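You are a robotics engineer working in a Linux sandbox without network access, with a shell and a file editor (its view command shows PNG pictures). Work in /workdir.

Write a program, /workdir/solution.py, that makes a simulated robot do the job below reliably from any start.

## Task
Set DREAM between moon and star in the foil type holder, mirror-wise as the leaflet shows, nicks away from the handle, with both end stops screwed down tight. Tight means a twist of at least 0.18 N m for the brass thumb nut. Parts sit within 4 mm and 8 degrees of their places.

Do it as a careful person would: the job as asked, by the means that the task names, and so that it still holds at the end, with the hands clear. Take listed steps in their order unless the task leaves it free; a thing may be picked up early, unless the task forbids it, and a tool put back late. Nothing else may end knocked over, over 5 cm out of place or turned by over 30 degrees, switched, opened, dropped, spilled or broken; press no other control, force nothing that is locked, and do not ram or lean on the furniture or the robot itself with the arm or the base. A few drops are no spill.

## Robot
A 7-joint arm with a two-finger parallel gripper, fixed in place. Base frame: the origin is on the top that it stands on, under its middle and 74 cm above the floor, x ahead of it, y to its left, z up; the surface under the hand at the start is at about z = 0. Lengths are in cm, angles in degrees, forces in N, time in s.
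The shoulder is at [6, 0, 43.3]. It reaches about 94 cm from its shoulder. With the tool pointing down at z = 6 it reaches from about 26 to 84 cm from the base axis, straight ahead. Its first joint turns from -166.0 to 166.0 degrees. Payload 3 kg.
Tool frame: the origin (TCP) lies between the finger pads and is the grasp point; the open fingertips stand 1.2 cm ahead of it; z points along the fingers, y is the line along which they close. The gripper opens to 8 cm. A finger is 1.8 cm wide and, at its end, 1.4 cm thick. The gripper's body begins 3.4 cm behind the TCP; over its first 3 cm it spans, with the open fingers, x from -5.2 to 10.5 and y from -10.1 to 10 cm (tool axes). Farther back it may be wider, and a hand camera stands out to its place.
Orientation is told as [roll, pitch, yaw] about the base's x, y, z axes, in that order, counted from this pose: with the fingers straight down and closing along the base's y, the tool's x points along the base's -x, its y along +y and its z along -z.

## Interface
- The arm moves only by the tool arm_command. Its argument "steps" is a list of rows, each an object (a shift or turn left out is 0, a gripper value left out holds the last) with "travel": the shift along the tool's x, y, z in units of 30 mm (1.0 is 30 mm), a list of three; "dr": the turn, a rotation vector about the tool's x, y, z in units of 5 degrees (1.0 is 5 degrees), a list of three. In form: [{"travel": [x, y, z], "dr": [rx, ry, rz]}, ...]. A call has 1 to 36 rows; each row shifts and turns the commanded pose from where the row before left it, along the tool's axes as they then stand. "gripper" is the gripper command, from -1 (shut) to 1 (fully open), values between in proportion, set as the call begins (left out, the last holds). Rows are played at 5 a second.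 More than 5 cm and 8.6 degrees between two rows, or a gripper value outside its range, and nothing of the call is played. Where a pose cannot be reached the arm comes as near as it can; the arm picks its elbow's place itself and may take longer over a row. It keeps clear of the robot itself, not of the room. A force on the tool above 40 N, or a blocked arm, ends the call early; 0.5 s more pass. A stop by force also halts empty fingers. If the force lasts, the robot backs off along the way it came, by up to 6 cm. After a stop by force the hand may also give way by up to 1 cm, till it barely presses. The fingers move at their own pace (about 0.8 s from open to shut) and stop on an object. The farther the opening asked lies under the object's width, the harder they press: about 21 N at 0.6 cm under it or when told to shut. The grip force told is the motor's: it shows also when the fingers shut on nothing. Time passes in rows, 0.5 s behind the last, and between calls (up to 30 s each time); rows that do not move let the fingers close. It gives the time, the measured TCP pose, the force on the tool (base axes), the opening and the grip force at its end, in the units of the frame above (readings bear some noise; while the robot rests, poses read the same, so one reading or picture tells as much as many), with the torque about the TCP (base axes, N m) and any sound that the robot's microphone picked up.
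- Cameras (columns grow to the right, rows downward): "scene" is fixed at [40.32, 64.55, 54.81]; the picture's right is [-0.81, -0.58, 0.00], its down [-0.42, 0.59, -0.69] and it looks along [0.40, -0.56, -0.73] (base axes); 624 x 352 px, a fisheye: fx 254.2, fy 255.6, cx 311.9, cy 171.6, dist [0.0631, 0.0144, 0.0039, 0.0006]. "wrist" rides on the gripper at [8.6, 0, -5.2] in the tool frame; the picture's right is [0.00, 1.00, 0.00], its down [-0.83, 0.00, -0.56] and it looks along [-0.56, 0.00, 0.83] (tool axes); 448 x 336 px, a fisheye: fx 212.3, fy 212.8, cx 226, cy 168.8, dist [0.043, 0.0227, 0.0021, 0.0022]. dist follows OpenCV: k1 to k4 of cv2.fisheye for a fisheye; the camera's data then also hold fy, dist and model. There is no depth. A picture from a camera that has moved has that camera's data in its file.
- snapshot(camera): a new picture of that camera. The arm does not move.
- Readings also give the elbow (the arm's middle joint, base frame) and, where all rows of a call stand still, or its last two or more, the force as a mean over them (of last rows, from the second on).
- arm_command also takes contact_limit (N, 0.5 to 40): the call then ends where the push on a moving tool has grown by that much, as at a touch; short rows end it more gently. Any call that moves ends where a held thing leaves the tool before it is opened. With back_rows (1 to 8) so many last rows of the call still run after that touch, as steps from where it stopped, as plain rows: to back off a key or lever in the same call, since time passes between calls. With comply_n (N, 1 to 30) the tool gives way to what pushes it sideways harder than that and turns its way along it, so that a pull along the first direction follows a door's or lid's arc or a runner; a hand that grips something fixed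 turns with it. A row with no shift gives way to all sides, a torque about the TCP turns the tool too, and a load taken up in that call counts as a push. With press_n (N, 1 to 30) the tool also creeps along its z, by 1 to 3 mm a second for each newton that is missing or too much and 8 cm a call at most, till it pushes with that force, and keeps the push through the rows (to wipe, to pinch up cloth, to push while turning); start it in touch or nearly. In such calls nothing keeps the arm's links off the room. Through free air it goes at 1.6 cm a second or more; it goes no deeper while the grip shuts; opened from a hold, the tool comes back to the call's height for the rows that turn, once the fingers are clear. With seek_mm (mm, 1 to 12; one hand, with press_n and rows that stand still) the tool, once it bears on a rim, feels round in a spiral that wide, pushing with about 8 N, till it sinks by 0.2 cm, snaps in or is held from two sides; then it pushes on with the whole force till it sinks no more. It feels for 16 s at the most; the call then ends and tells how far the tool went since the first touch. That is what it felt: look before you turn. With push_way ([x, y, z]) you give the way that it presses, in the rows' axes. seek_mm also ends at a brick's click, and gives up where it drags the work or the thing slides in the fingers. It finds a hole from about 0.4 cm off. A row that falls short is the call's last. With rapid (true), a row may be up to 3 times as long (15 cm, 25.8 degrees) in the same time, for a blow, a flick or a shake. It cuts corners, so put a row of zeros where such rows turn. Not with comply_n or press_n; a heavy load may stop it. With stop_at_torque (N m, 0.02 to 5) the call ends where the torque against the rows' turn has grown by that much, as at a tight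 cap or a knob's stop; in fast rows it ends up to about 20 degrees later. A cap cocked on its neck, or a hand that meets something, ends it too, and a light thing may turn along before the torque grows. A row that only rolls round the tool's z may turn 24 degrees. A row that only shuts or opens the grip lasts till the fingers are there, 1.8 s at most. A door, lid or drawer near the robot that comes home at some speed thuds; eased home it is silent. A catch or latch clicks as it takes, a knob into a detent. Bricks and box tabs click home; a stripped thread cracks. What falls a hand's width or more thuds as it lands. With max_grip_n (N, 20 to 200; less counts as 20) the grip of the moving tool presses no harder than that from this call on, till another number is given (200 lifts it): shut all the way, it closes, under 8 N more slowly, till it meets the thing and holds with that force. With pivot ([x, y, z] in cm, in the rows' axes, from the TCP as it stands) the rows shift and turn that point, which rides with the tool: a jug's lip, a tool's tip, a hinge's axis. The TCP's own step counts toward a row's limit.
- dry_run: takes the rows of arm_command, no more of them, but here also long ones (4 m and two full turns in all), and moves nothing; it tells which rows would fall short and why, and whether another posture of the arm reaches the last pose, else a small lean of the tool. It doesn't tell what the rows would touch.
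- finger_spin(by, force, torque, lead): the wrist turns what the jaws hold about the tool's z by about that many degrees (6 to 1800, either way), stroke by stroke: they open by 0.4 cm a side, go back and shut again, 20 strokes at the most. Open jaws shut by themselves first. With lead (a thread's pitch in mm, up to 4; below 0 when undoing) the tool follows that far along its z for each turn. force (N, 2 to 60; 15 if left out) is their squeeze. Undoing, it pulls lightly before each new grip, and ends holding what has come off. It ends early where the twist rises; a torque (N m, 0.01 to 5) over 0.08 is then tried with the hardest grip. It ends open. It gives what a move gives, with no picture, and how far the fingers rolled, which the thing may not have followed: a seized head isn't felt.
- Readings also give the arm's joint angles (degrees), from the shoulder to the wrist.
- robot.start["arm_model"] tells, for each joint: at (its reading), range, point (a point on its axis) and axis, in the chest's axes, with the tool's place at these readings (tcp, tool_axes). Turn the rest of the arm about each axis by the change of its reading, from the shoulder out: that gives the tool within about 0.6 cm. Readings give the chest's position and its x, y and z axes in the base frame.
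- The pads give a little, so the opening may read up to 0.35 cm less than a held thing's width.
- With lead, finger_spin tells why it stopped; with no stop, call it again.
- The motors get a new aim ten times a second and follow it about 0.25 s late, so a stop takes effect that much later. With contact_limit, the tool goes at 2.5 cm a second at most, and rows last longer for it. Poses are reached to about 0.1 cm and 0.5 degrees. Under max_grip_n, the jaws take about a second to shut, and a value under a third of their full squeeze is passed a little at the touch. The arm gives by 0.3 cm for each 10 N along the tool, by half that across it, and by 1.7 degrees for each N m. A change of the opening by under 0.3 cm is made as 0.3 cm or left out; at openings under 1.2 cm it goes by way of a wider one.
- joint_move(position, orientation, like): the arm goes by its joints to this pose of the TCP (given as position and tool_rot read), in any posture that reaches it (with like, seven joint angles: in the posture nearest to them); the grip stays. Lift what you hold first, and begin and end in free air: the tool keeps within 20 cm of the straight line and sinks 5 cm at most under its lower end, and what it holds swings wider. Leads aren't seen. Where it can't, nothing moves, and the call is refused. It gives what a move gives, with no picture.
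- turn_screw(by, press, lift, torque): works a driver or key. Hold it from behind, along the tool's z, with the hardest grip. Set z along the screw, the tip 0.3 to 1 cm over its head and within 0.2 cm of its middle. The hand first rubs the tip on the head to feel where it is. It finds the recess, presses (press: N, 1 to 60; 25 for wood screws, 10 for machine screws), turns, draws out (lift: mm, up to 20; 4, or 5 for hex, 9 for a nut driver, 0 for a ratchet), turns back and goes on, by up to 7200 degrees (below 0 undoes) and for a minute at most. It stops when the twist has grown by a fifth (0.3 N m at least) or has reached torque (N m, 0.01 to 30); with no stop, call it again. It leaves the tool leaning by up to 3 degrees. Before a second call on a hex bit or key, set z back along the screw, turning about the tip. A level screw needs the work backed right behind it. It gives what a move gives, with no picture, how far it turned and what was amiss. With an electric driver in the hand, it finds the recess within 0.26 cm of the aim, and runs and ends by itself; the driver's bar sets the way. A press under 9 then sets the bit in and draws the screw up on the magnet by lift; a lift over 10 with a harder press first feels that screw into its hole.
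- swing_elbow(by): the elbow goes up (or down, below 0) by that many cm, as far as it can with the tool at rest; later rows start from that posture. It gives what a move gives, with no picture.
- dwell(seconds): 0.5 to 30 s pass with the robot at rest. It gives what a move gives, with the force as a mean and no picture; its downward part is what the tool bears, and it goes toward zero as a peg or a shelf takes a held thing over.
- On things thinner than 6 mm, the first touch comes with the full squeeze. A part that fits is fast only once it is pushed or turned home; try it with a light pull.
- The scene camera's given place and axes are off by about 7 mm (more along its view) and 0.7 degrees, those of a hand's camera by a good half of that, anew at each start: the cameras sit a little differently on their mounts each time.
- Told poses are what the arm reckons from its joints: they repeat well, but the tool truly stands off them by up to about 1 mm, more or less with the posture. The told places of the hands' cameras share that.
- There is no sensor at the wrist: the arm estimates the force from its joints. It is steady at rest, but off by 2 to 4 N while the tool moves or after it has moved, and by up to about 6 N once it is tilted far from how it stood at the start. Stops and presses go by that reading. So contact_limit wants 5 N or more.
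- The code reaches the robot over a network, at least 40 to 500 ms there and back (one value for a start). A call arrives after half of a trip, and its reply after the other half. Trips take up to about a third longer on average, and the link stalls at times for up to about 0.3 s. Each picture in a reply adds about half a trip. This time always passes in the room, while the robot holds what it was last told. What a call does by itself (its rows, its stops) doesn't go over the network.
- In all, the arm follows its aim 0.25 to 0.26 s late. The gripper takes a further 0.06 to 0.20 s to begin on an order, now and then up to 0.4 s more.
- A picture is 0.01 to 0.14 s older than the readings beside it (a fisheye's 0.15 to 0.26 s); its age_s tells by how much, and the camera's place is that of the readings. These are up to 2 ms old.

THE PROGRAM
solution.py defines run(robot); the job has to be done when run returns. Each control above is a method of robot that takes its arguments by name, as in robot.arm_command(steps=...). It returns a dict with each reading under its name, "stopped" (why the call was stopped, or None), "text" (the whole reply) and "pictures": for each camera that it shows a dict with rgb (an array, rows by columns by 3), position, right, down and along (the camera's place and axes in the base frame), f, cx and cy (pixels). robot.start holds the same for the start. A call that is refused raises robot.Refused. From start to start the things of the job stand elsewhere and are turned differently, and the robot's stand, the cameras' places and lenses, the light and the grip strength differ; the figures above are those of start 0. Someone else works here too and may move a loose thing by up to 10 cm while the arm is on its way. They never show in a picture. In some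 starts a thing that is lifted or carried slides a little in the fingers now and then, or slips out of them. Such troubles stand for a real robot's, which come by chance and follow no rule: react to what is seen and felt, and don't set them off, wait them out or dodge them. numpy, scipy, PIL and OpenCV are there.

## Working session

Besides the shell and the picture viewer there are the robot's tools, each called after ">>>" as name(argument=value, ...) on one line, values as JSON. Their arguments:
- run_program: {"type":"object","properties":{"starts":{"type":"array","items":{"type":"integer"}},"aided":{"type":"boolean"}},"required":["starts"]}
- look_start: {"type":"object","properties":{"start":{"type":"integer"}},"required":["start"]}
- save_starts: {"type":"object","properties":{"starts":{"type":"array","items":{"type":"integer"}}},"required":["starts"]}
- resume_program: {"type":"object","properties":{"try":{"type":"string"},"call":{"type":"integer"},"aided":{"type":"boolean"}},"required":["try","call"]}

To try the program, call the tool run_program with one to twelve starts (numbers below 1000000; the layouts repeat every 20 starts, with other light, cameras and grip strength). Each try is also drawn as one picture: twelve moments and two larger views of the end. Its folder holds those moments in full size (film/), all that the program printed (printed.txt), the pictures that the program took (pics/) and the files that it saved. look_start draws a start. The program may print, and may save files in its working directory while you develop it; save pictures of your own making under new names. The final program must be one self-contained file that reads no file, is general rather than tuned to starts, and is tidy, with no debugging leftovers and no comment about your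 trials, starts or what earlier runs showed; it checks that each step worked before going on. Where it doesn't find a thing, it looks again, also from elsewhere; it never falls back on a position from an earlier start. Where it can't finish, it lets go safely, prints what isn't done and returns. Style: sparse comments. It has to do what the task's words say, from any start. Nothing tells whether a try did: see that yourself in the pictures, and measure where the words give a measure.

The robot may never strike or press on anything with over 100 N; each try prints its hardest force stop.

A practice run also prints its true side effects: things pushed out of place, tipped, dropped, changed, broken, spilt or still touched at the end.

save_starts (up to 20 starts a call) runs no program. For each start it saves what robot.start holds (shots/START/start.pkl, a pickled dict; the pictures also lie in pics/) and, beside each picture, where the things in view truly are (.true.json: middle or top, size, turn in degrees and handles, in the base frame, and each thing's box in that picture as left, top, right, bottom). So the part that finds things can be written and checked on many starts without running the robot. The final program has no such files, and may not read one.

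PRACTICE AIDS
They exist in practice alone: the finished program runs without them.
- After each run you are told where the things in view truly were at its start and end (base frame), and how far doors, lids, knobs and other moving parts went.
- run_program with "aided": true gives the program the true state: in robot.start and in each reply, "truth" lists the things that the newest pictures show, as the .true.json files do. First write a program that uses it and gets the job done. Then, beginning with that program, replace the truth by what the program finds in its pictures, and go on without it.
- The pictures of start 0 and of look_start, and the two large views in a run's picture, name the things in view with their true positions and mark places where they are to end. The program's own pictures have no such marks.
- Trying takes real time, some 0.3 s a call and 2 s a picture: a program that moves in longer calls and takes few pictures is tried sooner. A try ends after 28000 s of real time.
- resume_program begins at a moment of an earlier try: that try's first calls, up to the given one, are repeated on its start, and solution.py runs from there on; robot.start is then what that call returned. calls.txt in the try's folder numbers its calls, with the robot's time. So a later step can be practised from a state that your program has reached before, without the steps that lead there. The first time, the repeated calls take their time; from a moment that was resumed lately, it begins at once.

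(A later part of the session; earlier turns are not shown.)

>>> run_program(starts=[270,271,272,273,274,275,276,277,278,279])

```text
start 270: the program ran to its end; ended at 1969 s after 1165 calls; force stops 2, the hardest at 40 N; side effects: none; picture: runs/042_start270/film.png
truly, at the start (base frame, cm): foil type holder middle [23.0, 30.0, 1.7], turned 0.0 degrees; star ornament middle [47.3, 18.3, 1.2], turned -153.0 degrees; brass letter m middle [-14.9, 29.7, 2.4], turned 163.0 degrees; brass letter a middle [49.1, 22.8, 2.4], turned 71.0 degrees; brass letter e middle [-4.7, 27.6, 2.4], turned 169.0 degrees; brass letter r middle [-18.0, 23.5, 2.4], turned -17.0 degrees; brass letter d middle [58.7, 30.6, 2.4], turned -88.0 degrees; moon ornament middle [-11.2, 22.2, 2.4], turned 76.0 degrees; black end stop middle [-13.1, 37.3, 2.5], turned -11.0 degrees; black end stop middle [49.8, 37.7, 2.5], turned -149.0 degrees; brass thumb nut middle [-5.5, 49.3, 1.0], turned -142.0 degrees; brass thumb nut middle [55.1, 45.2, 1.3], turned 177.0 degrees; brass letter p middle [54.7, 24.2, 2.4], turned -7.0 degrees
truly, at the end (base frame, cm): foil type holder middle [23.1, 30.4, 1.7], turned 1.0 degrees; star ornament middle [16.5, 26.4, 3.6], turned 1.0 degrees; brass letter m middle [19.1, 26.5, 3.6], turned 1.0 degrees; brass letter a middle [21.5, 26.5, 3.6], turned 1.0 degrees; brass letter e middle [23.5, 26.6, 3.6], turned 1.0 degrees; brass letter r middle [25.6, 26.6, 3.6], turned 1.0 degrees; brass letter d middle [27.8, 26.7, 3.6], turned 1.0 degrees; moon ornament middle [29.9, 26.7, 3.6], turned 1.0 degrees; black end stop middle [12.1, 26.4, 2.3], turned -180.0 degrees; black end stop middle [34.2, 26.7, 2.3], turned 2.0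 degrees; brass thumb nut middle [10.4, 26.3, 2.7], turned -166.0 degrees; brass thumb nut middle [35.9, 26.8, 2.7], turned 130.0 degrees; brass letter l middle [51.7, 31.2, 2.4], turned 179.0 degrees; brass letter p middle [54.7, 24.2, 2.4], turned -7.0 degrees; second type board middle [55.3, 31.7, 0.6], turned -4.0 degrees; foil type leaflet middle [21.8, 59.1, 13.3], turned -1.0 degrees
Looking again: the stop slipped out of the fingers.
Looking again: the moon slipped out of the fingers.
Looking again: the R slipped out of the fingers.
Looking again: the R slipped out of the fingers.

start 271: the program ran to its end; ended at 1638 s after 1069 calls; force stops 2, the hardest at 40 N; side effects: none; picture: runs/042_start271/film.png
truly, at the start (base frame, cm): foil type holder middle [28.0, 30.0, 1.7], turned 0.0 degrees; star ornament middle [69.2, 19.7, 2.4], turned 67.0 degrees; brass letter m middle [-9.0, 32.1, 2.4], turned -179.0 degrees; brass letter a middle [52.9, 20.9, 2.4], turned 0.0 degrees; brass letter e middle [-3.4, 31.1, 2.4], turned -57.0 degrees; brass letter r middle [-12.8, 25.5, 2.4], turned -8.0 degrees; brass letter d middle [59.9, 29.6, 2.4], turned 69.0 degrees; moon ornament middle [-5.8, 25.2, 2.4], turned 85.0 degrees; black end stop middle [-12.6, 41.3, 2.5], turned 101.0 degrees; black end stop middle [53.5, 35.6, 2.5], turned 6.0 degrees; brass thumb nut middle [-3.3, 38.1, 2.2], turned 49.0 degrees; brass thumb nut middle [70.8, 41.5, 1.3], turned 94.0 degrees; brass letter l middle [55.6, 28.0, 2.4], turned -171.0 degrees; foil type leaflet middle [25.7, 57.6, 13.3], turned 1.0 degrees; second type board middle [59.0, 29.2, 0.6], turned 6.0 degrees; brass letter p middle [59.9, 21.7, 2.4], turned 3.0 degrees
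truly, at the end (base frame, cm): foil type holder middle [28.1, 30.4, 1.7], turned 1.0 degrees; star ornament middle [21.5, 26.4, 3.6], turned 2.0 degrees; brass letter m middle [24.1, 26.4, 3.6], turned 0.0 degrees; brass letter a middle [26.6, 26.5, 3.6], turned 0.0 degrees; brass letter e middle [28.9, 26.6, 3.6], turned 2.0 degrees; brass letter r middle [30.8, 26.6, 3.6], turned 1.0 degrees; brass letter d middle [33.0, 26.7, 3.6], turned 1.0 degrees; moon ornament middle [35.1, 26.7, 3.6], turned 1.0 degrees; black end stop middle [17.1, 26.2, 2.3], turned -179.0 degrees; black end stop middle [39.2, 26.8, 2.3], turned 1.0 degrees; brass thumb nut middle [15.4, 26.2, 2.7], turned 180.0 degrees; brass thumb nut middle [40.9, 26.8, 2.7], turned -146.0 degrees; brass letter l middle [55.6, 28.0, 2.4], turned -171.0 degrees; brass letter k middle [1.2, 25.0, 2.4], turned -2.0 degrees; foil type leaflet middle [25.7, 57.6, 13.3], turned 1.0 degrees; second type board middle [59.0, 29.2, 0.6], turned 6.0 degrees
Looking again: the D slipped out of the fingers.
Looking again: the D slipped out of the fingers.
Looking again: the R slipped out of the fingers.
Looking again: the R slipped out of the fingers.

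start 272: the program ran to its end; ended at 1352 s after 846 calls; force stops 1, the hardest at 40 N; side effects: none; picture: runs/042_start272/film.png
truly, at the start (base frame, cm): foil type holder middle [33.0, 30.0, 1.7], turned 0.0 degrees; star ornament middle [70.6, 16.2, 1.2], turned 65.0 degrees; brass letter m middle [-2.0, 29.5, 2.4], turned -178.0 degrees; brass letter a middle [57.3, 26.4, 2.4], turned -14.0 degrees; brass letter e middle [5.0, 29.4, 2.4], turned 5.0 degrees; brass letter r middle [-5.6, 22.9, 2.4], turned -7.0 degrees; brass letter d middle [68.6, 31.5, 2.4], turned -92.0 degrees; moon ornament middle [1.4, 22.8, 2.4], turned 86.0 degrees; black end stop middle [-3.7, 36.3, 2.5], turned 138.0 degrees; black end stop middle [59.3, 42.5, 2.5], turned 51.0 degrees; brass thumb nut middle [6.4, 33.6, 2.2], turned 1.0 degrees; brass thumb nut middle [74.9, 41.2, 2.2], turned 170.0 degrees; brass letter p middle [64.2, 25.4, 2.4], turned -11.0 degrees; brass letter l middle [61.7, 32.5, 2.4], turned 175.0 degrees; second type board middle [65.3, 32.8, 0.6], turned -8.0 degrees; foil type leaflet middle [28.7, 56.6, 13.3], turned -3.0 degrees
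truly, at the end (base frame, cm): foil type holder middle [34.1, 31.1, 1.7], turned 1.0 degrees; star ornament middle [27.5, 27.1, 3.6], turned 1.0 degrees; brass letter m middle [30.1, 27.1, 3.6], turned 1.0 degrees; brass letter a middle [32.5, 27.1, 3.6], turned 1.0 degrees; brass letter e middle [34.8, 27.2, 3.6], turned 1.0 degrees; brass letter r middle [36.8, 27.2, 3.6], turned 1.0 degrees; brass letter d middle [38.9, 27.2, 3.6], turned 0.0 degrees; moon ornament middle [41.0, 27.3, 3.6], turned 1.0 degrees; black end stop middle [23.1, 27.0, 2.3], turned -179.0 degrees; black end stop middle [45.2, 27.2, 2.3], turned 1.0 degrees; brass thumb nut middle [21.4, 27.0, 2.7], turned -67.0 degrees; brass thumb nut middle [46.9, 27.3, 2.7], turned -95.0 degrees; brass letter k middle [8.4, 22.7, 2.4], turned -1.0 degrees; foil type leaflet middle [28.7, 56.6, 13.3], turned -3.0 degrees; first type board middle [1.5, 30.3, 0.6], turned -1.0 degrees; brass letter l middle [61.7, 32.5, 2.4], turned 175.0 degrees

start 273: the program ran to its end; ended at 1254 s after 789 calls; force stops 0; side effects: none; picture: runs/042_start273/film.png
truly, at the start (base frame, cm): foil type holder middle [28.0, 30.0, 1.7], turned 0.0 degrees; star ornament middle [61.9, 16.4, 1.2], turned 114.0 degrees; brass letter m middle [-10.3, 31.2, 2.4], turned -174.0 degrees; brass letter a middle [54.5, 24.8, 2.4], turned 4.0 degrees; brass letter e middle [-3.3, 31.5, 2.4], turned 9.0 degrees; brass letter r middle [-13.5, 24.3, 2.4], turned -3.0 degrees; brass letter d middle [63.4, 34.6, 2.4], turned -43.0 degrees; moon ornament middle [-6.5, 24.6, 2.4], turned 90.0 degrees; black end stop middle [-14.0, 38.8, 2.5], turned 37.0 degrees; black end stop middle [54.1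, 39.5, 2.5], turned 10.0 degrees; brass thumb nut middle [-1.8, 42.5, 2.2], turned -99.0 degrees; brass thumb nut middle [52.8, 46.3, 1.3], turned 6.0 degrees; brass letter p middle [61.4, 26.1, 2.4], turned 7.0 degrees; brass letter l middle [56.8, 32.0, 2.4], turned -167.0 degrees; second type board middle [60.1, 33.4, 0.6], turned 10.0 degrees
truly, at the end (base frame, cm): foil type holder middle [28.2, 30.5, 1.7], turned 0.0 degrees; star ornament middle [21.5, 26.6, 3.6], turned 0.0 degrees; brass letter m middle [24.1, 26.6, 3.6], turned 0.0 degrees; brass letter a middle [26.6, 26.7, 3.6], turned 0.0 degrees; brass letter e middle [28.9, 26.6, 3.6], turned 2.0 degrees; brass letter r middle [30.9, 26.7, 3.6], turned 0.0 degrees; brass letter d middle [33.0, 26.7, 3.6], turned 0.0 degrees; moon ornament middle [35.0, 26.7, 3.6], turned 0.0 degrees; black end stop middle [17.1, 26.6, 2.3], turned -180.0 degrees; black end stop middle [39.2, 26.7, 2.3], turned 0.0 degrees; brass thumb nut middle [40.9, 26.7, 2.7], turned -10.0 degrees; brass thumb nut middle [15.4, 26.6, 2.7], turned 56.0 degrees; brass letter l middle [56.8, 32.0, 2.4], turned -167.0 degrees; brass letter k middle [0.5, 25.0, 2.4], turned 3.0 degrees; foil type leaflet middle [24.5, 60.5, 13.3], turned 0.0 degrees; brass letter p middle [61.4, 26.1, 2.4], turned 7.0 degrees

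start 274: the program ran to its end; ended at 1639 s after 907 calls; force stops 2, the hardest at 48 N; side effects: none; picture: runs/042_start274/film.png
truly, at the start (base frame, cm): foil type holder middle [27.8, 26.6, 1.7], turned -115.0 degrees; star ornament middle [63.0, 19.6, 2.4], turned 163.0 degrees; brass letter m middle [-16.0, 32.2, 2.4], turned -91.0 degrees; brass letter a middle [46.6, 26.2, 2.4], turned 95.0 degrees; brass letter e middle [-8.3, 29.0, 2.4], turned -5.0 degrees; brass letter r middle [-19.8, 24.3, 2.4], turned -17.0 degrees; brass letter d middle [58.9, 30.9, 2.4], turned -93.0 degrees; moon ornament middle [-12.9, 23.0, 2.4], turned 76.0 degrees; black end stop middle [-13.4, 39.7, 2.5], turned 41.0 degrees; black end stop middle [51.9, 39.8, 2.5], turned -9.0 degrees; brass thumb nut middle [-10.9, 49.8, 1.0], turned -46.0 degrees; brass thumb nut middle [68.2, 28.9, 1.3], turned -98.0 degrees; foil type leaflet middle [29.6, 58.6, 13.3], turned -4.0 degrees; first type board middle [-11.6, 30.4, 0.6], turned -11.0 degrees; brass letter k middle [-6.0, 21.7, 2.4], turned -11.0 degrees; banded goose print bed socks middle [11.0, 87.0, 19.8], turned -90.0 degrees
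truly, at the end (base frame, cm): foil type holder middle [28.4, 26.7, 1.7], turned -116.0 degrees; star ornament middle [27.8, 34.3, 3.6], turned -116.0 degrees; brass letter m middle [26.7, 32.0, 3.6], turned -116.0 degrees; brass letter a middle [25.5, 29.8, 3.6], turned -116.0 degrees; brass letter e middle [24.6, 27.8, 3.6], turned -118.0 degrees; brass letter r middle [23.7, 26.0, 3.6], turned -116.0 degrees; brass letter d middle [22.7, 24.0, 3.6], turned -116.0 degrees; moon ornament middle [21.8, 22.2, 3.6], turned -116.0 degrees; black end stop middle [29.7, 38.3, 2.3], turned 64.0 degrees; black end stop middle [20.0, 18.5, 2.3], turned -116.0 degrees; brass thumb nut middle [19.3, 16.9, 2.7], turned 150.0 degrees; brass thumb nut middle [30.5, 39.8, 2.7], turned -177.0 degrees; brass letter l middle [52.0, 31.9, 2.4], turned 174.0 degrees; foil type leaflet middle [29.6, 58.6, 13.3], turned -4.0 degrees; brass letter p middle [54.4, 24.8, 2.4], turned -12.0 degrees; brass letter k middle [-6.0, 21.7, 2.4], turned -11.0 degrees
Looking again: the star slipped out of the fingers.
Looking again: the E slipped out of the fingers.

start 275: the program ran to its end; ended at 1561 s after 975 calls; force stops 1, the hardest at 40 N; side effects: none; picture: runs/042_start275/film.png
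truly, at the start (base frame, cm): foil type holder middle [28.0, 30.0, 1.7], turned 0.0 degrees; star ornament middle [65.5, 17.5, 1.2], turned 84.0 degrees; brass letter m middle [-5.4, 31.1, 2.4], turned -173.0 degrees; brass letter a middle [52.0, 25.5, 2.4], turned -6.0 degrees; brass letter e middle [2.4, 32.0, 2.4], turned 106.0 degrees; brass letter r middle [-8.4, 24.2, 2.4], turned -2.0 degrees; brass letter d middle [62.5, 32.2, 2.4], turned -84.0 degrees; moon ornament middle [-1.5, 24.7, 2.4], turned 91.0 degrees; black end stop middle [-7.3, 38.8, 2.5], turned 4.0 degrees; black end stop middle [51.2, 39.2, 2.5], turned 152.0 degrees; brass thumb nut middle [-15.7, 36.5, 1.0], turned 46.0 degrees; brass thumb nut middle [71.8, 47.1, 1.0], turned -178.0 degrees; brass letter k middle [5.5, 25.2, 2.4], turned 4.0 degrees; foil type leaflet middle [32.0, 59.0, 13.3], turned 3.0 degrees; first type board middle [-2.0, 32.2, 0.6], turned 4.0 degrees
truly, at the end (base frame, cm): foil type holder middle [28.4, 30.6, 1.7], turned 1.0 degrees; star ornament middle [21.8, 26.6, 3.6], turned 0.0 degrees; brass letter m middle [24.3, 26.7, 3.6], turned 1.0 degrees; brass letter a middle [26.9, 26.8, 3.6], turned 1.0 degrees; brass letter e middle [28.9, 26.8, 3.6], turned 1.0 degrees; brass letter r middle [30.8, 26.8, 3.6], turned 1.0 degrees; brass letter d middle [33.2, 26.8, 3.6], turned 1.0 degrees; moon ornament middle [35.3, 26.8, 3.6], turned 1.0 degrees; black end stop middle [17.4, 26.6, 2.3], turned -180.0 degrees; black end stop middle [39.4, 26.8, 2.3], turned 1.0 degrees; brass thumb nut middle [15.7, 26.6, 2.7], turned 25.0 degrees; brass thumb nut middle [41.2, 26.9, 2.7], turned 98.0 degrees; brass letter k middle [5.5, 25.2, 2.4], turned 4.0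 degrees; brass letter l middle [55.5, 32.2, 2.4], turned -177.0 degrees; brass letter p middle [59.0, 25.5, 2.4], turned -3.0 degrees; foil type leaflet middle [32.0, 59.0, 13.3], turned 3.0 degrees
Looking again: the stop slipped out of the fingers.

start 276: the program ran to its end; ended at 1740 s after 929 calls; force stops 1, the hardest at 40 N; side effects: none; picture: runs/042_start276/film.png
truly, at the start (base frame, cm): foil type holder middle [33.0, 30.0, 1.7], turned 0.0 degrees; star ornament middle [60.2, 18.7, 1.2], turned -152.0 degrees; brass letter m middle [-5.6, 32.2, 2.4], turned -174.0 degrees; brass letter a middle [55.7, 25.5, 2.4], turned -3.0 degrees; brass letter e middle [1.4, 32.5, 2.4], turned 9.0 degrees; brass letter r middle [-8.8, 25.4, 2.4], turned -3.0 degrees; brass letter d middle [62.6, 31.1, 2.4], turned -163.0 degrees; moon ornament middle [-1.8, 25.7, 2.4], turned 90.0 degrees; black end stop middle [-8.6, 40.6, 2.5], turned -50.0 degrees; black end stop middle [57.3, 40.1, 2.5], turned 3.0 degrees; brass thumb nut middle [5.1, 44.3, 2.2], turned -73.0 degrees; brass thumb nut middle [72.0, 45.2, 2.2], turned 149.0 degrees; brass letter l middle [58.9, 32.4, 2.4], turned -174.0 degrees; brass letter p middle [62.7, 25.8, 2.4], turned 0.0 degrees; second type board middle [62.4, 33.3, 0.6], turned 3.0 degrees; foil type leaflet middle [34.2, 58.4, 13.3], turned 2.0 degrees
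truly, at the end (base frame, cm): foil type holder middle [33.9, 32.4, 1.7], turned -1.0 degrees; star ornament middle [27.2, 28.5, 3.6], turned -1.0 degrees; brass letter m middle [29.8, 28.5, 3.6], turned 0.0 degrees; brass letter a middle [32.3, 28.5, 3.6], turned -1.0 degrees; brass letter e middle [34.4, 28.5, 3.6], turned -1.0 degrees; brass letter r middle [36.5, 28.4, 3.6], turned -1.0 degrees; brass letter d middle [38.7, 28.3, 3.6], turned -1.0 degrees; moon ornament middle [40.7, 28.3, 3.6], turned -1.0 degrees; black end stop middle [22.8, 28.6, 2.3], turned 179.0 degrees; black end stop middle [44.9, 28.3, 2.3], turned -1.0 degrees; brass thumb nut middle [21.1, 28.6, 2.7], turned -99.0 degrees; brass thumb nut middle [46.6, 28.3, 2.7], turned -156.0 degrees; foil type leaflet middle [34.2, 58.4, 13.3], turned 2.0 degrees; first type board middle [-2.1, 33.2, 0.6], turned 3.0 degrees; brass letter l middle [58.9, 32.4, 2.4], turned -174.0 degrees; brass letter p middle [62.7, 25.8, 2.4], turned 0.0 degrees
Looking again: the nut slipped out of the fingers.
Looking again: the M slipped out of the fingers.
Looking again: the D slipped out of the fingers.

start 277: the program ran to its end; ended at 1315 s after 809 calls; force stops 0; side effects: none; picture: runs/042_start277/film.png
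truly, at the start (base frame, cm): foil type holder middle [43.0, 30.0, 1.7], turned 0.0 degrees; star ornament middle [86.7, 19.0, 1.2], turned -38.0 degrees; brass letter m middle [6.7, 30.8, 2.4], turned 176.0 degrees; brass letter a middle [67.1, 25.1, 2.4], turned -8.0 degrees; brass letter e middle [13.6, 30.0, 2.4], turned -1.0 degrees; brass letter r middle [2.4, 24.6, 2.4], turned -13.0 degrees; brass letter d middle [74.2, 29.7, 2.4], turned -179.0 degrees; moon ornament middle [9.4, 23.8, 2.4], turned 80.0 degrees; black end stop middle [6.3, 38.7, 2.5], turned -7.0 degrees; black end stop middle [69.9, 39.5, 2.5], turned -2.0 degrees; brass thumb nut middle [10.7, 47.5, 1.0], turned 98.0 degrees; brass thumb nut middle [61.7, 28.5, 1.2], turned -115.0 degrees
truly, at the end (base frame, cm): foil type holder middle [43.0, 29.9, 1.7], turned 0.0 degrees; star ornament middle [36.4, 26.0, 3.6], turned 0.0 degrees; brass letter m middle [38.9, 26.1, 3.6], turned 0.0 degrees; brass letter a middle [41.6, 26.0, 3.6], turned 0.0 degrees; brass letter e middle [43.8, 26.1, 3.6], turned 0.0 degrees; brass letter r middle [45.7, 26.1, 3.6], turned 0.0 degrees; brass letter d middle [47.9, 26.1, 3.6], turned 0.0 degrees; moon ornament middle [49.9, 26.0, 3.6], turned 0.0 degrees; black end stop middle [32.0, 26.0, 2.3], turned -180.0 degrees; black end stop middle [54.0, 26.2, 2.3], turned -1.0 degrees; brass thumb nut middle [30.3, 26.0, 2.7], turned 22.0 degrees; brass thumb nut middle [55.8, 26.1, 2.7], turned 19.0 degrees; brass letter l middle [70.9, 31.7, 2.4], turned -179.0 degrees; brass letter p middle [74.1, 24.8, 2.4], turned -5.0 degrees; second type board middle [74.4, 32.3, 0.6], turned -2.0 degrees; foil type leaflet middle [42.7, 57.5, 13.3], turned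 4.0 degrees
Looking again: the E slipped out of the fingers.
Looking again: the R slipped out of the fingers.

start 278: the program ran to its end; ended at 1282 s after 718 calls; force stops 0; side effects: none; picture: runs/042_start278/film.png
truly, at the start (base frame, cm): foil type holder middle [43.0, 30.0, 1.7], turned 0.0 degrees; star ornament middle [61.6, 20.7, 1.3], turned 89.0 degrees; brass letter m middle [11.3, 30.3, 2.4], turned -177.0 degrees; brass letter a middle [68.8, 23.4, 2.4], turned 4.0 degrees; brass letter e middle [19.1, 31.1, 2.4], turned -101.0 degrees; brass letter r middle [7.9, 23.6, 2.4], turned -6.0 degrees; brass letter d middle [78.0, 30.0, 2.4], turned -91.0 degrees; moon ornament middle [14.9, 23.6, 2.4], turned 87.0 degrees; black end stop middle [7.4, 39.3, 2.5], turned -150.0 degrees; black end stop middle [68.5, 38.1, 2.5], turned 10.0 degrees; brass thumb nut middle [14.5, 48.5, 1.0], turned 132.0 degrees; brass thumb nut middle [83.2, 30.1, 2.2], turned 141.0 degrees; brass letter k middle [21.9, 23.7, 2.4], turned 0.0 degrees; brass letter l middle [71.1, 30.6, 2.4], turned -167.0 degrees
truly, at the end (base frame, cm): foil type holder middle [43.0, 29.9, 1.7], turned 0.0 degrees; star ornament middle [36.4, 26.1, 3.6], turned 0.0 degrees; brass letter m middle [39.0, 26.0, 3.6], turned -1.0 degrees; brass letter a middle [41.4, 26.0, 3.6], turned -1.0 degrees; brass letter e middle [43.5, 26.1, 3.6], turned 0.0 degrees; brass letter r middle [45.5, 26.1, 3.6], turned 0.0 degrees; brass letter d middle [47.9, 26.1, 3.6], turned 0.0 degrees; moon ornament middle [49.9, 26.0, 3.6], turned 1.0 degrees; black end stop middle [32.0, 26.0, 2.3], turned -180.0 degrees; black end stop middle [54.1, 26.2, 2.3], turned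 0.0 degrees; brass thumb nut middle [30.3, 26.0, 2.7], turned 58.0 degrees; brass thumb nut middle [55.8, 26.1, 2.7], turned -124.0 degrees; brass letter k middle [21.9, 23.7, 2.4], turned 0.0 degrees; first type board middle [14.8, 31.1, 0.6], turned 0.0 degrees; foil type leaflet middle [42.0, 60.2, 13.3], turned 0.0 degrees; brass letter l middle [71.1, 30.6, 2.4], turned -167.0 degrees

start 279: the program ran to its end; ended at 1418 s after 880 calls; force stops 0; side effects: none; picture: runs/042_start279/film.png
truly, at the start (base frame, cm): foil type holder middle [28.0, 30.0, 1.7], turned 0.0 degrees; star ornament middle [57.3, 16.5, 1.2], turned -6.0 degrees; brass letter m middle [-4.5, 32.8, 2.4], turned -175.0 degrees; brass letter a middle [49.5, 26.8, 2.4], turned -72.0 degrees; brass letter e middle [2.5, 33.1, 2.4], turned 8.0 degrees; brass letter r middle [-7.7, 26.0, 2.4], turned -4.0 degrees; brass letter d middle [61.1, 31.6, 2.4], turned -87.0 degrees; moon ornament middle [-0.7, 26.2, 2.4], turned 89.0 degrees; black end stop middle [-6.1, 40.5, 2.5], turned 2.0 degrees; black end stop middle [53.3, 39.8, 2.5], turned -3.0 degrees; brass thumb nut middle [-14.2, 37.5, 1.3], turned -86.0 degrees; brass thumb nut middle [67.8, 36.7, 2.2], turned -110.0 degrees; brass letter p middle [57.3, 25.1, 2.4], turned -6.0 degrees; brass letter l middle [54.2, 31.9, 2.4], turned -180.0 degrees; second type board middle [57.7, 32.6, 0.6], turned -3.0 degrees
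truly, at the end (base frame, cm): foil type holder middle [28.2, 30.5, 1.7], turned 0.0 degrees; star ornament middle [21.6, 26.6, 3.6], turned 0.0 degrees; brass letter m middle [24.1, 26.5, 3.6], turned 0.0 degrees; brass letter a middle [26.6, 26.6, 3.6], turned 0.0 degrees; brass letter e middle [28.8, 26.6, 3.6], turned 0.0 degrees; brass letter r middle [30.7, 26.7, 3.6], turned 0.0 degrees; brass letter d middle [33.0, 26.7, 3.6], turned 0.0 degrees; moon ornament middle [35.1, 26.7, 3.6], turned 0.0 degrees; black end stop middle [17.1, 26.6, 2.3], turned -180.0 degrees; black end stop middle [39.2, 26.6, 2.3], turned 0.0 degrees; brass thumb nut middle [15.4, 26.5, 2.7], turned -155.0 degrees; brass thumb nut middle [41.0, 26.7, 2.7], turned 87.0 degrees; brass letter k middle [6.2, 26.5, 2.4], turned 2.0 degrees; brass letter l middle [54.2, 31.9, 2.4], turned -180.0 degrees; brass letter p middle [57.3, 25.1, 2.4], turned -6.0 degrees; second type board middle [57.7, 32.6, 0.6], turned -3.0 degrees
```

```bash
cd /workdir && md5sum solution.py final_4.py && wc solution.py && ls
```

```text
8c7a6801aef3d39d3ee42401c577ec04  solution.py
8c7a6801aef3d39d3ee42401c577ec04  final_4.py
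  2189  13585 107276 solution.py
build.py
dev
final_2.py
final_3.py
final_4.py
final_be7f.py
pics
runs
shots
solution.py
src
start0
tab.py
tab.txt
v
```

>>> run_program(starts=[280,281,282,283,284,325,286,287,288,289])

```text
start 280: the program ran to its end; ended at 1285 s after 870 calls; force stops 0; side effects: none; picture: runs/043_start280/film.png
truly, at the start (base frame, cm): foil type holder middle [33.0, 30.0, 1.7], turned 0.0 degrees; star ornament middle [70.0, 16.2, 1.2], turned -69.0 degrees; brass letter m middle [-0.4, 31.6, 2.4], turned -180.0 degrees; brass letter a middle [57.2, 27.2, 2.4], turned -11.0 degrees; brass letter e middle [6.6, 31.2, 2.4], turned 3.0 degrees; brass letter r middle [-4.2, 25.1, 2.4], turned -9.0 degrees; brass letter d middle [66.7, 32.6, 2.4], turned -170.0 degrees; moon ornament middle [2.8, 24.7, 2.4], turned 84.0 degrees; black end stop middle [-2.7, 42.2, 2.5], turned 45.0 degrees; black end stop middle [60.7, 41.5, 2.5], turned -5.0 degrees; brass thumb nut middle [8.1, 42.7, 2.2], turned 110.0 degrees; brass thumb nut middle [77.5, 27.4, 1.3], turned 82.0 degrees
truly, at the end (base frame, cm): foil type holder middle [33.4, 30.3, 1.7], turned 0.0 degrees; star ornament middle [26.8, 26.5, 3.6], turned -1.0 degrees; brass letter m middle [29.3, 26.4, 3.6], turned -1.0 degrees; brass letter a middle [31.8, 26.4, 3.6], turned -1.0 degrees; brass letter e middle [33.9, 26.4, 3.6], turned -1.0 degrees; brass letter r middle [35.8, 26.4, 3.6], turned -1.0 degrees; brass letter d middle [38.1, 26.4, 3.6], turned 0.0 degrees; moon ornament middle [40.2, 26.3, 3.6], turned 0.0 degrees; black end stop middle [22.4, 26.5, 2.3], turned 179.0 degrees; black end stop middle [44.5, 26.4, 2.3], turned -1.0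 degrees; brass thumb nut middle [20.7, 26.5, 2.7], turned 86.0 degrees; brass thumb nut middle [46.2, 26.3, 2.7], turned -99.0 degrees; brass letter k middle [9.8, 24.3, 2.4], turned -3.0 degrees; brass letter l middle [61.2, 33.6, 2.4], turned 178.0 degrees; brass letter p middle [64.1, 26.6, 2.4], turned -8.0 degrees; foil type leaflet middle [33.0, 60.0, 13.3], turned 0.0 degrees

start 281: the program ran to its end; ended at 1501 s after 869 calls; force stops 0; side effects: none; picture: runs/043_start281/film.png
truly, at the start (base frame, cm): foil type holder middle [18.0, 30.0, 1.7], turned 0.0 degrees; star ornament middle [61.1, 22.9, 1.2], turned 46.0 degrees; brass letter m middle [-15.6, 30.3, 2.4], turned -162.0 degrees; brass letter a middle [41.0, 26.3, 2.4], turned -19.0 degrees; brass letter e middle [-8.9, 32.2, 2.4], turned 21.0 degrees; brass letter r middle [-17.3, 23.0, 2.4], turned 9.0 degrees; brass letter d middle [49.7, 31.3, 2.4], turned -7.0 degrees; moon ornament middle [-10.5, 24.8, 2.4], turned 102.0 degrees; black end stop middle [-18.9, 37.5, 2.5], turned 15.0 degrees; black end stop middle [46.3, 40.0, 2.5], turned -13.0 degrees; brass thumb nut middle [-9.3, 47.6, 1.3], turned -164.0 degrees; brass thumb nut middle [45.3, 47.0, 1.3], turned 169.0 degrees; brass letter p middle [47.8, 24.8, 2.4], turned -16.0 degrees; brass letter l middle [45.9, 32.1, 2.4], turned 170.0 degrees; second type board middle [49.5, 32.1, 0.6], turned -13.0 degrees
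truly, at the end (base frame, cm): foil type holder middle [18.2, 30.6, 1.7], turned -1.0 degrees; star ornament middle [11.5, 26.9, 3.6], turned -1.0 degrees; brass letter m middle [14.0, 26.8, 3.6], turned -1.0 degrees; brass letter a middle [16.5, 26.8, 3.6], turned -1.0 degrees; brass letter e middle [18.5, 26.7, 3.6], turned -2.0 degrees; brass letter r middle [20.5, 26.7, 3.6], turned -1.0 degrees; brass letter d middle [22.9, 26.6, 3.6], turned -1.0 degrees; moon ornament middle [24.9, 26.6, 3.6], turned -1.0 degrees; black end stop middle [7.1, 27.0, 2.3], turned 178.0 degrees; black end stop middle [29.1, 26.5, 2.3], turned -2.0 degrees; brass thumb nut middle [30.8, 26.4, 2.7], turned -103.0 degrees; brass thumb nut middle [5.3, 27.0, 2.7], turned 142.0 degrees; brass letter k middle [-3.8, 26.6, 2.4], turned 15.0 degrees; foil type leaflet middle [17.1, 59.0, 13.3], turned 1.0 degrees; brass letter l middle [45.9, 32.1, 2.4], turned 170.0 degrees; first type board middle [-12.5, 32.0, 0.6], turned 15.0 degrees
Looking again: the nut slipped out of the fingers.

start 282: the program ran to its end; ended at 1329 s after 837 calls; force stops 0; side effects: none; picture: runs/043_start282/film.png
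truly, at the start (base frame, cm): foil type holder middle [33.0, 30.0, 1.7], turned 0.0 degrees; star ornament middle [70.5, 15.5, 1.2], turned 172.0 degrees; brass letter m middle [-1.2, 32.8, 2.4], turned 176.0 degrees; brass letter a middle [62.7, 21.0, 2.4], turned -1.0 degrees; brass letter e middle [5.8, 32.0, 2.4], turned -1.0 degrees; brass letter r middle [-5.4, 26.6, 2.4], turned -13.0 degrees; brass letter d middle [72.6, 28.6, 2.4], turned -79.0 degrees; moon ornament middle [1.5, 25.8, 2.4], turned 80.0 degrees; black end stop middle [-3.1, 39.8, 2.5], turned 86.0 degrees; black end stop middle [64.5, 35.7, 2.5], turned 80.0 degrees; brass thumb nut middle [-9.5, 42.0, 1.0], turned 93.0 degrees; brass thumb nut middle [63.2, 47.6, 1.0], turned 126.0 degrees; foil type leaflet middle [38.2, 56.6, 13.3], turned -1.0 degrees; brass letter l middle [65.6, 28.0, 2.4], turned -172.0 degrees; brass letter p middle [69.7, 21.6, 2.4], turned 2.0 degrees; second type board middle [69.0, 29.1, 0.6], turned 5.0 degrees
truly, at the end (base frame, cm): foil type holder middle [33.5, 30.4, 1.7], turned 0.0 degrees; star ornament middle [27.0, 26.6, 3.6], turned 0.0 degrees; brass letter m middle [29.5, 26.6, 3.6], turned 0.0 degrees; brass letter a middle [32.0, 26.5, 3.6], turned 0.0 degrees; brass letter e middle [34.1, 26.6, 3.6], turned 0.0 degrees; brass letter r middle [36.0, 26.6, 3.6], turned 0.0 degrees; brass letter d middle [38.3, 26.6, 3.6], turned 0.0 degrees; moon ornament middle [40.3, 26.5, 3.6], turned 0.0 degrees; black end stop middle [22.4, 26.6, 2.3], turned 179.0 degrees; black end stop middle [44.4, 26.5, 2.3], turned -1.0 degrees; brass thumb nut middle [20.7, 26.6, 2.7], turned 71.0 degrees; brass thumb nut middle [46.2, 26.5, 2.7], turned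 59.0 degrees; brass letter k middle [8.5, 24.9, 2.4], turned -7.0 degrees; foil type leaflet middle [38.2, 56.6, 13.3], turned -1.0 degrees; brass letter l middle [65.6, 28.0, 2.4], turned -172.0 degrees; first type board middle [2.4, 33.2, 0.6], turned -7.0 degrees

start 283: the program ran to its end; ended at 1586 s after 989 calls; force stops 1, the hardest at 40 N; side effects: none; picture: runs/043_start283/film.png
truly, at the start (base frame, cm): foil type holder middle [28.0, 30.0, 1.7], turned 0.0 degrees; star ornament middle [44.6, 24.2, 1.2], turned 143.0 degrees; brass letter m middle [-7.6, 30.1, 2.4], turned 177.0 degrees; brass letter a middle [51.4, 23.7, 2.4], turned -6.0 degrees; brass letter e middle [-0.7, 29.4, 2.4], turned 0.0 degrees; brass letter r middle [-11.8, 23.8, 2.4], turned -12.0 degrees; brass letter d middle [61.8, 30.5, 2.4], turned -84.0 degrees; moon ornament middle [-4.8, 23.1, 2.4], turned 81.0 degrees; black end stop middle [-8.1, 38.0, 2.5], turned -6.0 degrees; black end stop middle [50.1, 40.0, 2.5], turned 127.0 degrees; brass thumb nut middle [-12.2, 48.0, 1.0], turned -141.0 degrees; brass thumb nut middle [49.3, 28.4, 2.2], turned 82.0 degrees; brass letter p middle [58.4, 23.8, 2.4], turned -3.0 degrees; brass letter l middle [54.8, 30.4, 2.4], turned -177.0 degrees; second type board middle [58.3, 31.3, 0.6], turned 0.0 degrees
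truly, at the end (base frame, cm): foil type holder middle [28.3, 30.6, 1.7], turned 2.0 degrees; star ornament middle [21.8, 26.5, 3.6], turned 2.0 degrees; brass letter m middle [24.3, 26.6, 3.6], turned 2.0 degrees; brass letter a middle [26.8, 26.7, 3.6], turned 4.0 degrees; brass letter e middle [29.0, 26.8, 3.6], turned 2.0 degrees; brass letter r middle [30.9, 26.9, 3.6], turned 2.0 degrees; brass letter d middle [33.2, 26.9, 3.6], turned 2.0 degrees; moon ornament middle [35.2, 27.0, 3.6], turned 2.0 degrees; black end stop middle [17.4, 26.3, 2.3], turned -178.0 degrees; black end stop middle [39.4, 27.2, 2.3], turned 1.0 degrees; brass thumb nut middle [15.7, 26.2, 2.7], turned 172.0 degrees; brass thumb nut middle [41.2, 27.2, 2.7], turned -83.0 degrees; brass letter l middle [54.8, 30.4, 2.4], turned -177.0 degrees; brass letter k middle [2.2, 22.4, 2.4], turned -6.0 degrees; brass letter p middle [58.4, 23.8, 2.4], turned -3.0 degrees; foil type leaflet middle [32.1, 58.2, 13.3], turned 3.0 degrees
Looking again: the stop slipped out of the fingers.
Looking again: the stop slipped out of the fingers.
Looking again: the moon slipped out of the fingers.
Looking again: the D slipped out of the fingers.

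start 284: the program ran to its end; ended at 1537 s after 862 calls; force stops 1, the hardest at 40 N; side effects: none; picture: runs/043_start284/film.png
truly, at the start (base frame, cm): foil type holder middle [18.0, 30.0, 1.7], turned 0.0 degrees; star ornament middle [38.2, 19.6, 1.2], turned 178.0 degrees; brass letter m middle [-15.8, 30.4, 2.4], turned -172.0 degrees; brass letter a middle [43.7, 27.5, 2.4], turned 115.0 degrees; brass letter e middle [-7.8, 33.0, 2.4], turned 59.0 degrees; brass letter r middle [-18.7, 23.4, 2.4], turned -1.0 degrees; brass letter d middle [54.4, 34.1, 2.4], turned -105.0 degrees; moon ornament middle [-11.7, 24.1, 2.4], turned 92.0 degrees; black end stop middle [-19.8, 36.7, 2.5], turned 141.0 degrees; black end stop middle [44.2, 40.0, 2.5], turned 0.0 degrees; brass thumb nut middle [-11.3, 39.0, 2.2], turned 152.0 degrees; brass thumb nut middle [45.2, 47.3, 1.0], turned 9.0 degrees; brass letter l middle [45.5, 32.2, 2.4], turned -177.0 degrees; second type board middle [49.0, 33.0, 0.6], turned 0.0 degrees; brass letter p middle [49.0, 25.5, 2.4], turned -3.0 degrees; foil type leaflet middle [13.8, 58.9, 13.3], turned 2.0 degrees
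truly, at the end (base frame, cm): foil type holder middle [18.3, 30.6, 1.7], turned -1.0 degrees; star ornament middle [11.7, 26.9, 3.6], turned -1.0 degrees; brass letter m middle [14.2, 26.8, 3.6], turned -1.0 degrees; brass letter a middle [16.7, 26.8, 3.6], turned -1.0 degrees; brass letter e middle [18.9, 26.7, 3.6], turned -1.0 degrees; brass letter r middle [20.9, 26.7, 3.6], turned -1.0 degrees; brass letter d middle [23.0, 26.7, 3.6], turned -1.0 degrees; moon ornament middle [25.1, 26.7, 3.6], turned -1.0 degrees; black end stop middle [7.2, 26.9, 2.3], turned 179.0 degrees; black end stop middle [29.2, 26.7, 2.3], turned -1.0 degrees; brass thumb nut middle [5.5, 26.9, 2.7], turned 114.0 degrees; brass thumb nut middle [31.0, 26.6, 2.7], turned -139.0 degrees; brass letter k middle [-4.8, 24.7, 2.4], turned 5.0 degrees; foil type leaflet middle [13.8, 58.9, 13.3], turned 2.0 degrees; brass letter l middle [45.5, 32.2, 2.4], turned -177.0 degrees; first type board middle [-12.4, 31.5, 0.6], turned 5.0 degrees
Looking again: the stop slipped out of the fingers.
Looking again: the stop slipped out of the fingers.
Looking again: the stop slipped out of the fingers.
Looking again: the R slipped out of the fingers.

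start 325: the program ran to its end; ended at 1572 s after 879 calls; force stops 0; side effects: none; picture: runs/043_start325/film.png
truly, at the start (base frame, cm): foil type holder middle [-1.4, 33.9, 1.7], turned 45.0 degrees; star ornament middle [23.2, 39.1, 1.2], turned -83.0 degrees; brass letter m middle [-29.1, 9.4, 2.4], turned -128.0 degrees; brass letter a middle [20.6, 45.7, 2.4], turned 41.0 degrees; brass letter d middle [22.9, 58.0, 2.4], turned -37.0 degrees; black end stop middle [-37.0, 11.2, 2.5], turned 179.0 degrees; black end stop middle [11.6, 57.3, 2.5], turned 47.0 degrees; brass thumb nut middle [2.7, 64.6, 1.0], turned -14.0 degrees; brass letter p middle [25.4, 50.8, 2.4], turned 44.0 degrees; brass letter l middle [18.1, 52.9, 2.4], turned -130.0 degrees; second type board middle [20.0, 56.0, 0.6], turned 47.0 degrees
truly, at the end (base frame, cm): foil type holder middle [-1.3, 34.3, 1.7], turned 44.0 degrees; star ornament middle [-3.3, 26.9, 3.6], turned 44.0 degrees; brass letter m middle [-1.5, 28.7, 3.6], turned 44.0 degrees; brass letter a middle [0.3, 30.4, 3.6], turned 44.0 degrees; brass letter e middle [1.7, 31.8, 3.6], turned 45.0 degrees; brass letter r middle [3.3, 33.3, 3.6], turned 45.0 degrees; brass letter d middle [4.9, 34.8, 3.6], turned 44.0 degrees; moon ornament middle [6.4, 36.4, 3.6], turned 44.0 degrees; black end stop middle [-6.5, 23.9, 2.3], turned -135.0 degrees; black end stop middle [9.4, 39.3, 2.3], turned 44.0 degrees; brass thumb nut middle [-7.7, 22.7, 2.7], turned -26.0 degrees; brass thumb nut middle [10.6, 40.4, 2.7], turned 134.0 degrees; foil type leaflet middle [-19.6, 53.6, 13.3], turned 47.0 degrees; brass letter l middle [18.1, 52.9, 2.4], turned -130.0 degrees; brass letter p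 middle [25.4, 50.8, 2.4], turned 44.0 degrees; second type board middle [20.0, 56.0, 0.6], turned 47.0 degrees

start 286: the program ran to its end; ended at 1305 s after 910 calls; force stops 0; side effects: none; picture: runs/043_start286/film.png
truly, at the start (base frame, cm): foil type holder middle [28.0, 30.0, 1.7], turned 0.0 degrees; star ornament middle [54.5, 16.5, 1.2], turned -59.0 degrees; brass letter m middle [-7.8, 29.7, 2.4], turned -27.0 degrees; brass letter a middle [58.8, 24.1, 2.4], turned 147.0 degrees; brass letter e middle [-2.5, 28.8, 2.4], turned -1.0 degrees; brass letter r middle [-13.8, 23.5, 2.4], turned -13.0 degrees; brass letter d middle [65.0, 31.0, 2.4], turned -80.0 degrees; moon ornament middle [-6.8, 22.6, 2.4], turned 80.0 degrees; black end stop middle [-9.3, 39.7, 2.5], turned 139.0 degrees; black end stop middle [59.2, 39.3, 2.5], turned 1.0 degrees; brass thumb nut middle [-3.0, 35.1, 2.2], turned -26.0 degrees; brass thumb nut middle [56.5, 30.3, 2.2], turned -158.0 degrees
truly, at the end (base frame, cm): foil type holder middle [28.1, 30.5, 1.7], turned 1.0 degrees; star ornament middle [21.5, 26.5, 3.6], turned 1.0 degrees; brass letter m middle [24.0, 26.5, 3.6], turned 1.0 degrees; brass letter a middle [26.5, 26.6, 3.6], turned 1.0 degrees; brass letter e middle [28.5, 26.6, 3.6], turned 1.0 degrees; brass letter r middle [30.4, 26.7, 3.6], turned 1.0 degrees; brass letter d middle [32.8, 26.7, 3.6], turned 1.0 degrees; moon ornament middle [34.9, 26.7, 3.6], turned 1.0 degrees; black end stop middle [17.1, 26.5, 2.3], turned -179.0 degrees; black end stop middle [39.1, 26.8, 2.3], turned 0.0 degrees; brass thumb nut middle [15.4, 26.4, 2.7], turned -49.0 degrees; brass thumb nut middle [40.9, 26.8, 2.7],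 turned 31.0 degrees; brass letter k middle [0.1, 21.7, 2.4], turned -7.0 degrees; foil type leaflet middle [27.1, 56.9, 13.3], turned 1.0 degrees; first type board middle [-5.9, 30.0, 0.6], turned -7.0 degrees; brass letter l middle [60.7, 31.5, 2.4], turned -176.0 degrees

start 287: the program ran to its end; ended at 1322 s after 768 calls; force stops 0; side effects: none; picture: runs/043_start287/film.png
truly, at the start (base frame, cm): foil type holder middle [43.0, 30.0, 1.7], turned 0.0 degrees; star ornament middle [79.6, 15.5, 1.2], turned -154.0 degrees; brass letter m middle [8.9, 30.4, 2.4], turned 178.0 degrees; brass letter a middle [68.2, 25.0, 2.4], turned 2.0 degrees; brass letter e middle [15.9, 29.8, 2.4], turned 1.0 degrees; brass letter r middle [4.9, 24.0, 2.4], turned -11.0 degrees; brass letter d middle [77.6, 33.1, 2.4], turned -76.0 degrees; moon ornament middle [11.8, 23.4, 2.4], turned 82.0 degrees; black end stop middle [8.2, 38.3, 2.5], turned -5.0 degrees; black end stop middle [65.4, 40.2, 2.5], turned -141.0 degrees; brass thumb nut middle [1.0, 45.1, 1.0], turned -147.0 degrees; brass thumb nut middle [76.6, 44.8, 2.2], turned 150.0 degrees
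truly, at the end (base frame, cm): foil type holder middle [43.0, 29.9, 1.7], turned 0.0 degrees; star ornament middle [36.4, 25.9, 3.6], turned 0.0 degrees; brass letter m middle [39.0, 26.0, 3.6], turned 0.0 degrees; brass letter a middle [41.4, 26.0, 3.6], turned 0.0 degrees; brass letter e middle [43.5, 26.0, 3.6], turned 0.0 degrees; brass letter r middle [45.6, 26.0, 3.6], turned 0.0 degrees; brass letter d middle [47.8, 26.0, 3.6], turned 0.0 degrees; moon ornament middle [49.9, 26.0, 3.6], turned 0.0 degrees; black end stop middle [32.0, 26.0, 2.3], turned -180.0 degrees; black end stop middle [54.0, 26.1, 2.3], turned 0.0 degrees; brass thumb nut middle [30.2, 26.0, 2.7], turned 73.0 degrees; brass thumb nut middle [55.8, 26.0, 2.7], turned -105.0 degrees; first type board middle [12.4, 30.9, 0.6], turned -5.0 degrees; foil type leaflet middle [41.9, 60.1, 13.3], turned 1.0 degrees; brass letter l middle [70.7, 32.1, 2.4], turned -169.0 degrees; second type board middle [74.0, 33.4, 0.6], turned 8.0 degrees
Looking again: the A slipped out of the fingers.
Looking again: the A slipped out of the fingers.

start 288: the program ran to its end; ended at 1251 s after 787 calls; force stops 0; side effects: none; picture: runs/043_start288/film.png
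truly, at the start (base frame, cm): foil type holder middle [33.0, 30.0, 1.7], turned 0.0 degrees; star ornament middle [63.2, 17.3, 1.2], turned -87.0 degrees; brass letter m middle [-3.2, 30.7, 2.4], turned 179.0 degrees; brass letter a middle [57.0, 25.5, 2.4], turned -6.0 degrees; brass letter e middle [2.4, 31.2, 2.4], turned -104.0 degrees; brass letter r middle [-7.1, 24.3, 2.4], turned -10.0 degrees; brass letter d middle [67.5, 32.2, 2.4], turned -84.0 degrees; moon ornament middle [-0.1, 23.8, 2.4], turned 83.0 degrees; black end stop middle [-6.1, 40.1, 2.5], turned 114.0 degrees; black end stop middle [59.2, 40.0, 2.5], turned 0.0 degrees; brass thumb nut middle [-2.6, 48.5, 1.0], turned -154.0 degrees; brass thumb nut middle [77.8, 43.7, 1.0], turned -71.0 degrees; brass letter p middle [64.0, 25.5, 2.4], turned -3.0 degrees; brass letter l middle [60.5, 32.2, 2.4], turned -177.0 degrees; second type board middle [64.0, 33.0, 0.6], turned 0.0 degrees
truly, at the end (base frame, cm): foil type holder middle [33.2, 30.2, 1.7], turned 0.0 degrees; star ornament middle [26.5, 26.3, 3.6], turned 0.0 degrees; brass letter m middle [29.1, 26.3, 3.6], turned 0.0 degrees; brass letter a middle [31.6, 26.3, 3.6], turned 0.0 degrees; brass letter e middle [33.9, 26.3, 3.6], turned 0.0 degrees; brass letter r middle [35.9, 26.3, 3.6], turned 0.0 degrees; brass letter d middle [38.0, 26.3, 3.6], turned 0.0 degrees; moon ornament middle [40.1, 26.3, 3.6], turned 0.0 degrees; black end stop middle [22.1, 26.4, 2.3], turned 180.0 degrees; black end stop middle [44.2, 26.2, 2.3], turned -1.0 degrees; brass thumb nut middle [20.4, 26.3, 2.7], turned 155.0 degrees; brass thumb nut middle [45.9, 26.2, 2.7], turned 43.0 degrees; brass letter l middle [60.5, 32.2, 2.4], turned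 -177.0 degrees; brass letter k middle [6.9, 23.4, 2.4], turned -4.0 degrees; brass letter p middle [64.0, 25.5, 2.4], turned -3.0 degrees; second type board middle [64.0, 33.0, 0.6], turned 0.0 degrees
Looking again: the A slipped out of the fingers.

start 289: the program ran to its end; ended at 1987 s after 1094 calls; force stops 0; side effects: none; picture: runs/043_start289/film.png
truly, at the start (base frame, cm): foil type holder middle [33.0, 30.0, 1.7], turned 0.0 degrees; star ornament middle [56.0, 19.1, 1.2], turned -33.0 degrees; brass letter m middle [-3.6, 32.9, 2.4], turned -179.0 degrees; brass letter a middle [57.7, 26.0, 2.4], turned -9.0 degrees; brass letter e middle [3.4, 32.7, 2.4], turned 4.0 degrees; brass letter r middle [-7.3, 26.3, 2.4], turned -8.0 degrees; brass letter d middle [68.5, 32.2, 2.4], turned -87.0 degrees; moon ornament middle [-0.3, 26.1, 2.4], turned 85.0 degrees; black end stop middle [-7.2, 41.7, 2.5], turned -174.0 degrees; black end stop middle [60.6, 40.4, 2.5], turned -3.0 degrees; brass thumb nut middle [3.4, 40.9, 2.2], turned 64.0 degrees; brass thumb nut middle [76.4, 36.7, 2.2], turned 15.0 degrees; brass letter p middle [64.7, 25.6, 2.4], turned -6.0 degrees; brass letter l middle [61.5, 32.5, 2.4], turned -180.0 degrees; second type board middle [65.1, 33.1, 0.6], turned -3.0 degrees
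truly, at the end (base frame, cm): foil type holder middle [33.5, 30.6, 1.7], turned 0.0 degrees; star ornament middle [26.9, 26.7, 3.6], turned 0.0 degrees; brass letter m middle [29.5, 26.7, 3.6], turned 0.0 degrees; brass letter a middle [31.9, 26.7, 3.6], turned 0.0 degrees; brass letter e middle [34.1, 26.6, 3.6], turned -1.0 degrees; brass letter r middle [36.1, 26.7, 3.6], turned -1.0 degrees; brass letter d middle [38.2, 26.7, 3.6], turned 0.0 degrees; moon ornament middle [40.3, 26.7, 3.6], turned 0.0 degrees; black end stop middle [22.4, 26.8, 2.3], turned 180.0 degrees; black end stop middle [44.5, 26.6, 2.3], turned 0.0 degrees; brass thumb nut middle [20.7, 26.7, 2.7], turned 144.0 degrees; brass thumb nut middle [46.3, 26.6, 2.7], turned 120.0 degrees; brass letter k middle [6.7, 25.9, 2.4], turned -2.0 degrees; brass letter l middle [61.5, 32.5, 2.4], turned -180.0 degrees; foil type leaflet middle [32.4, 59.1, 13.3], turned 3.0 degrees; brass letter p middle [64.7, 25.6, 2.4], turned -6.0 degrees
Looking again: the stop slipped out of the fingers.
Looking again: the E slipped out of the fingers.
Looking again: the E slipped out of the fingers.
Looking again: the R slipped out of the fingers.
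```

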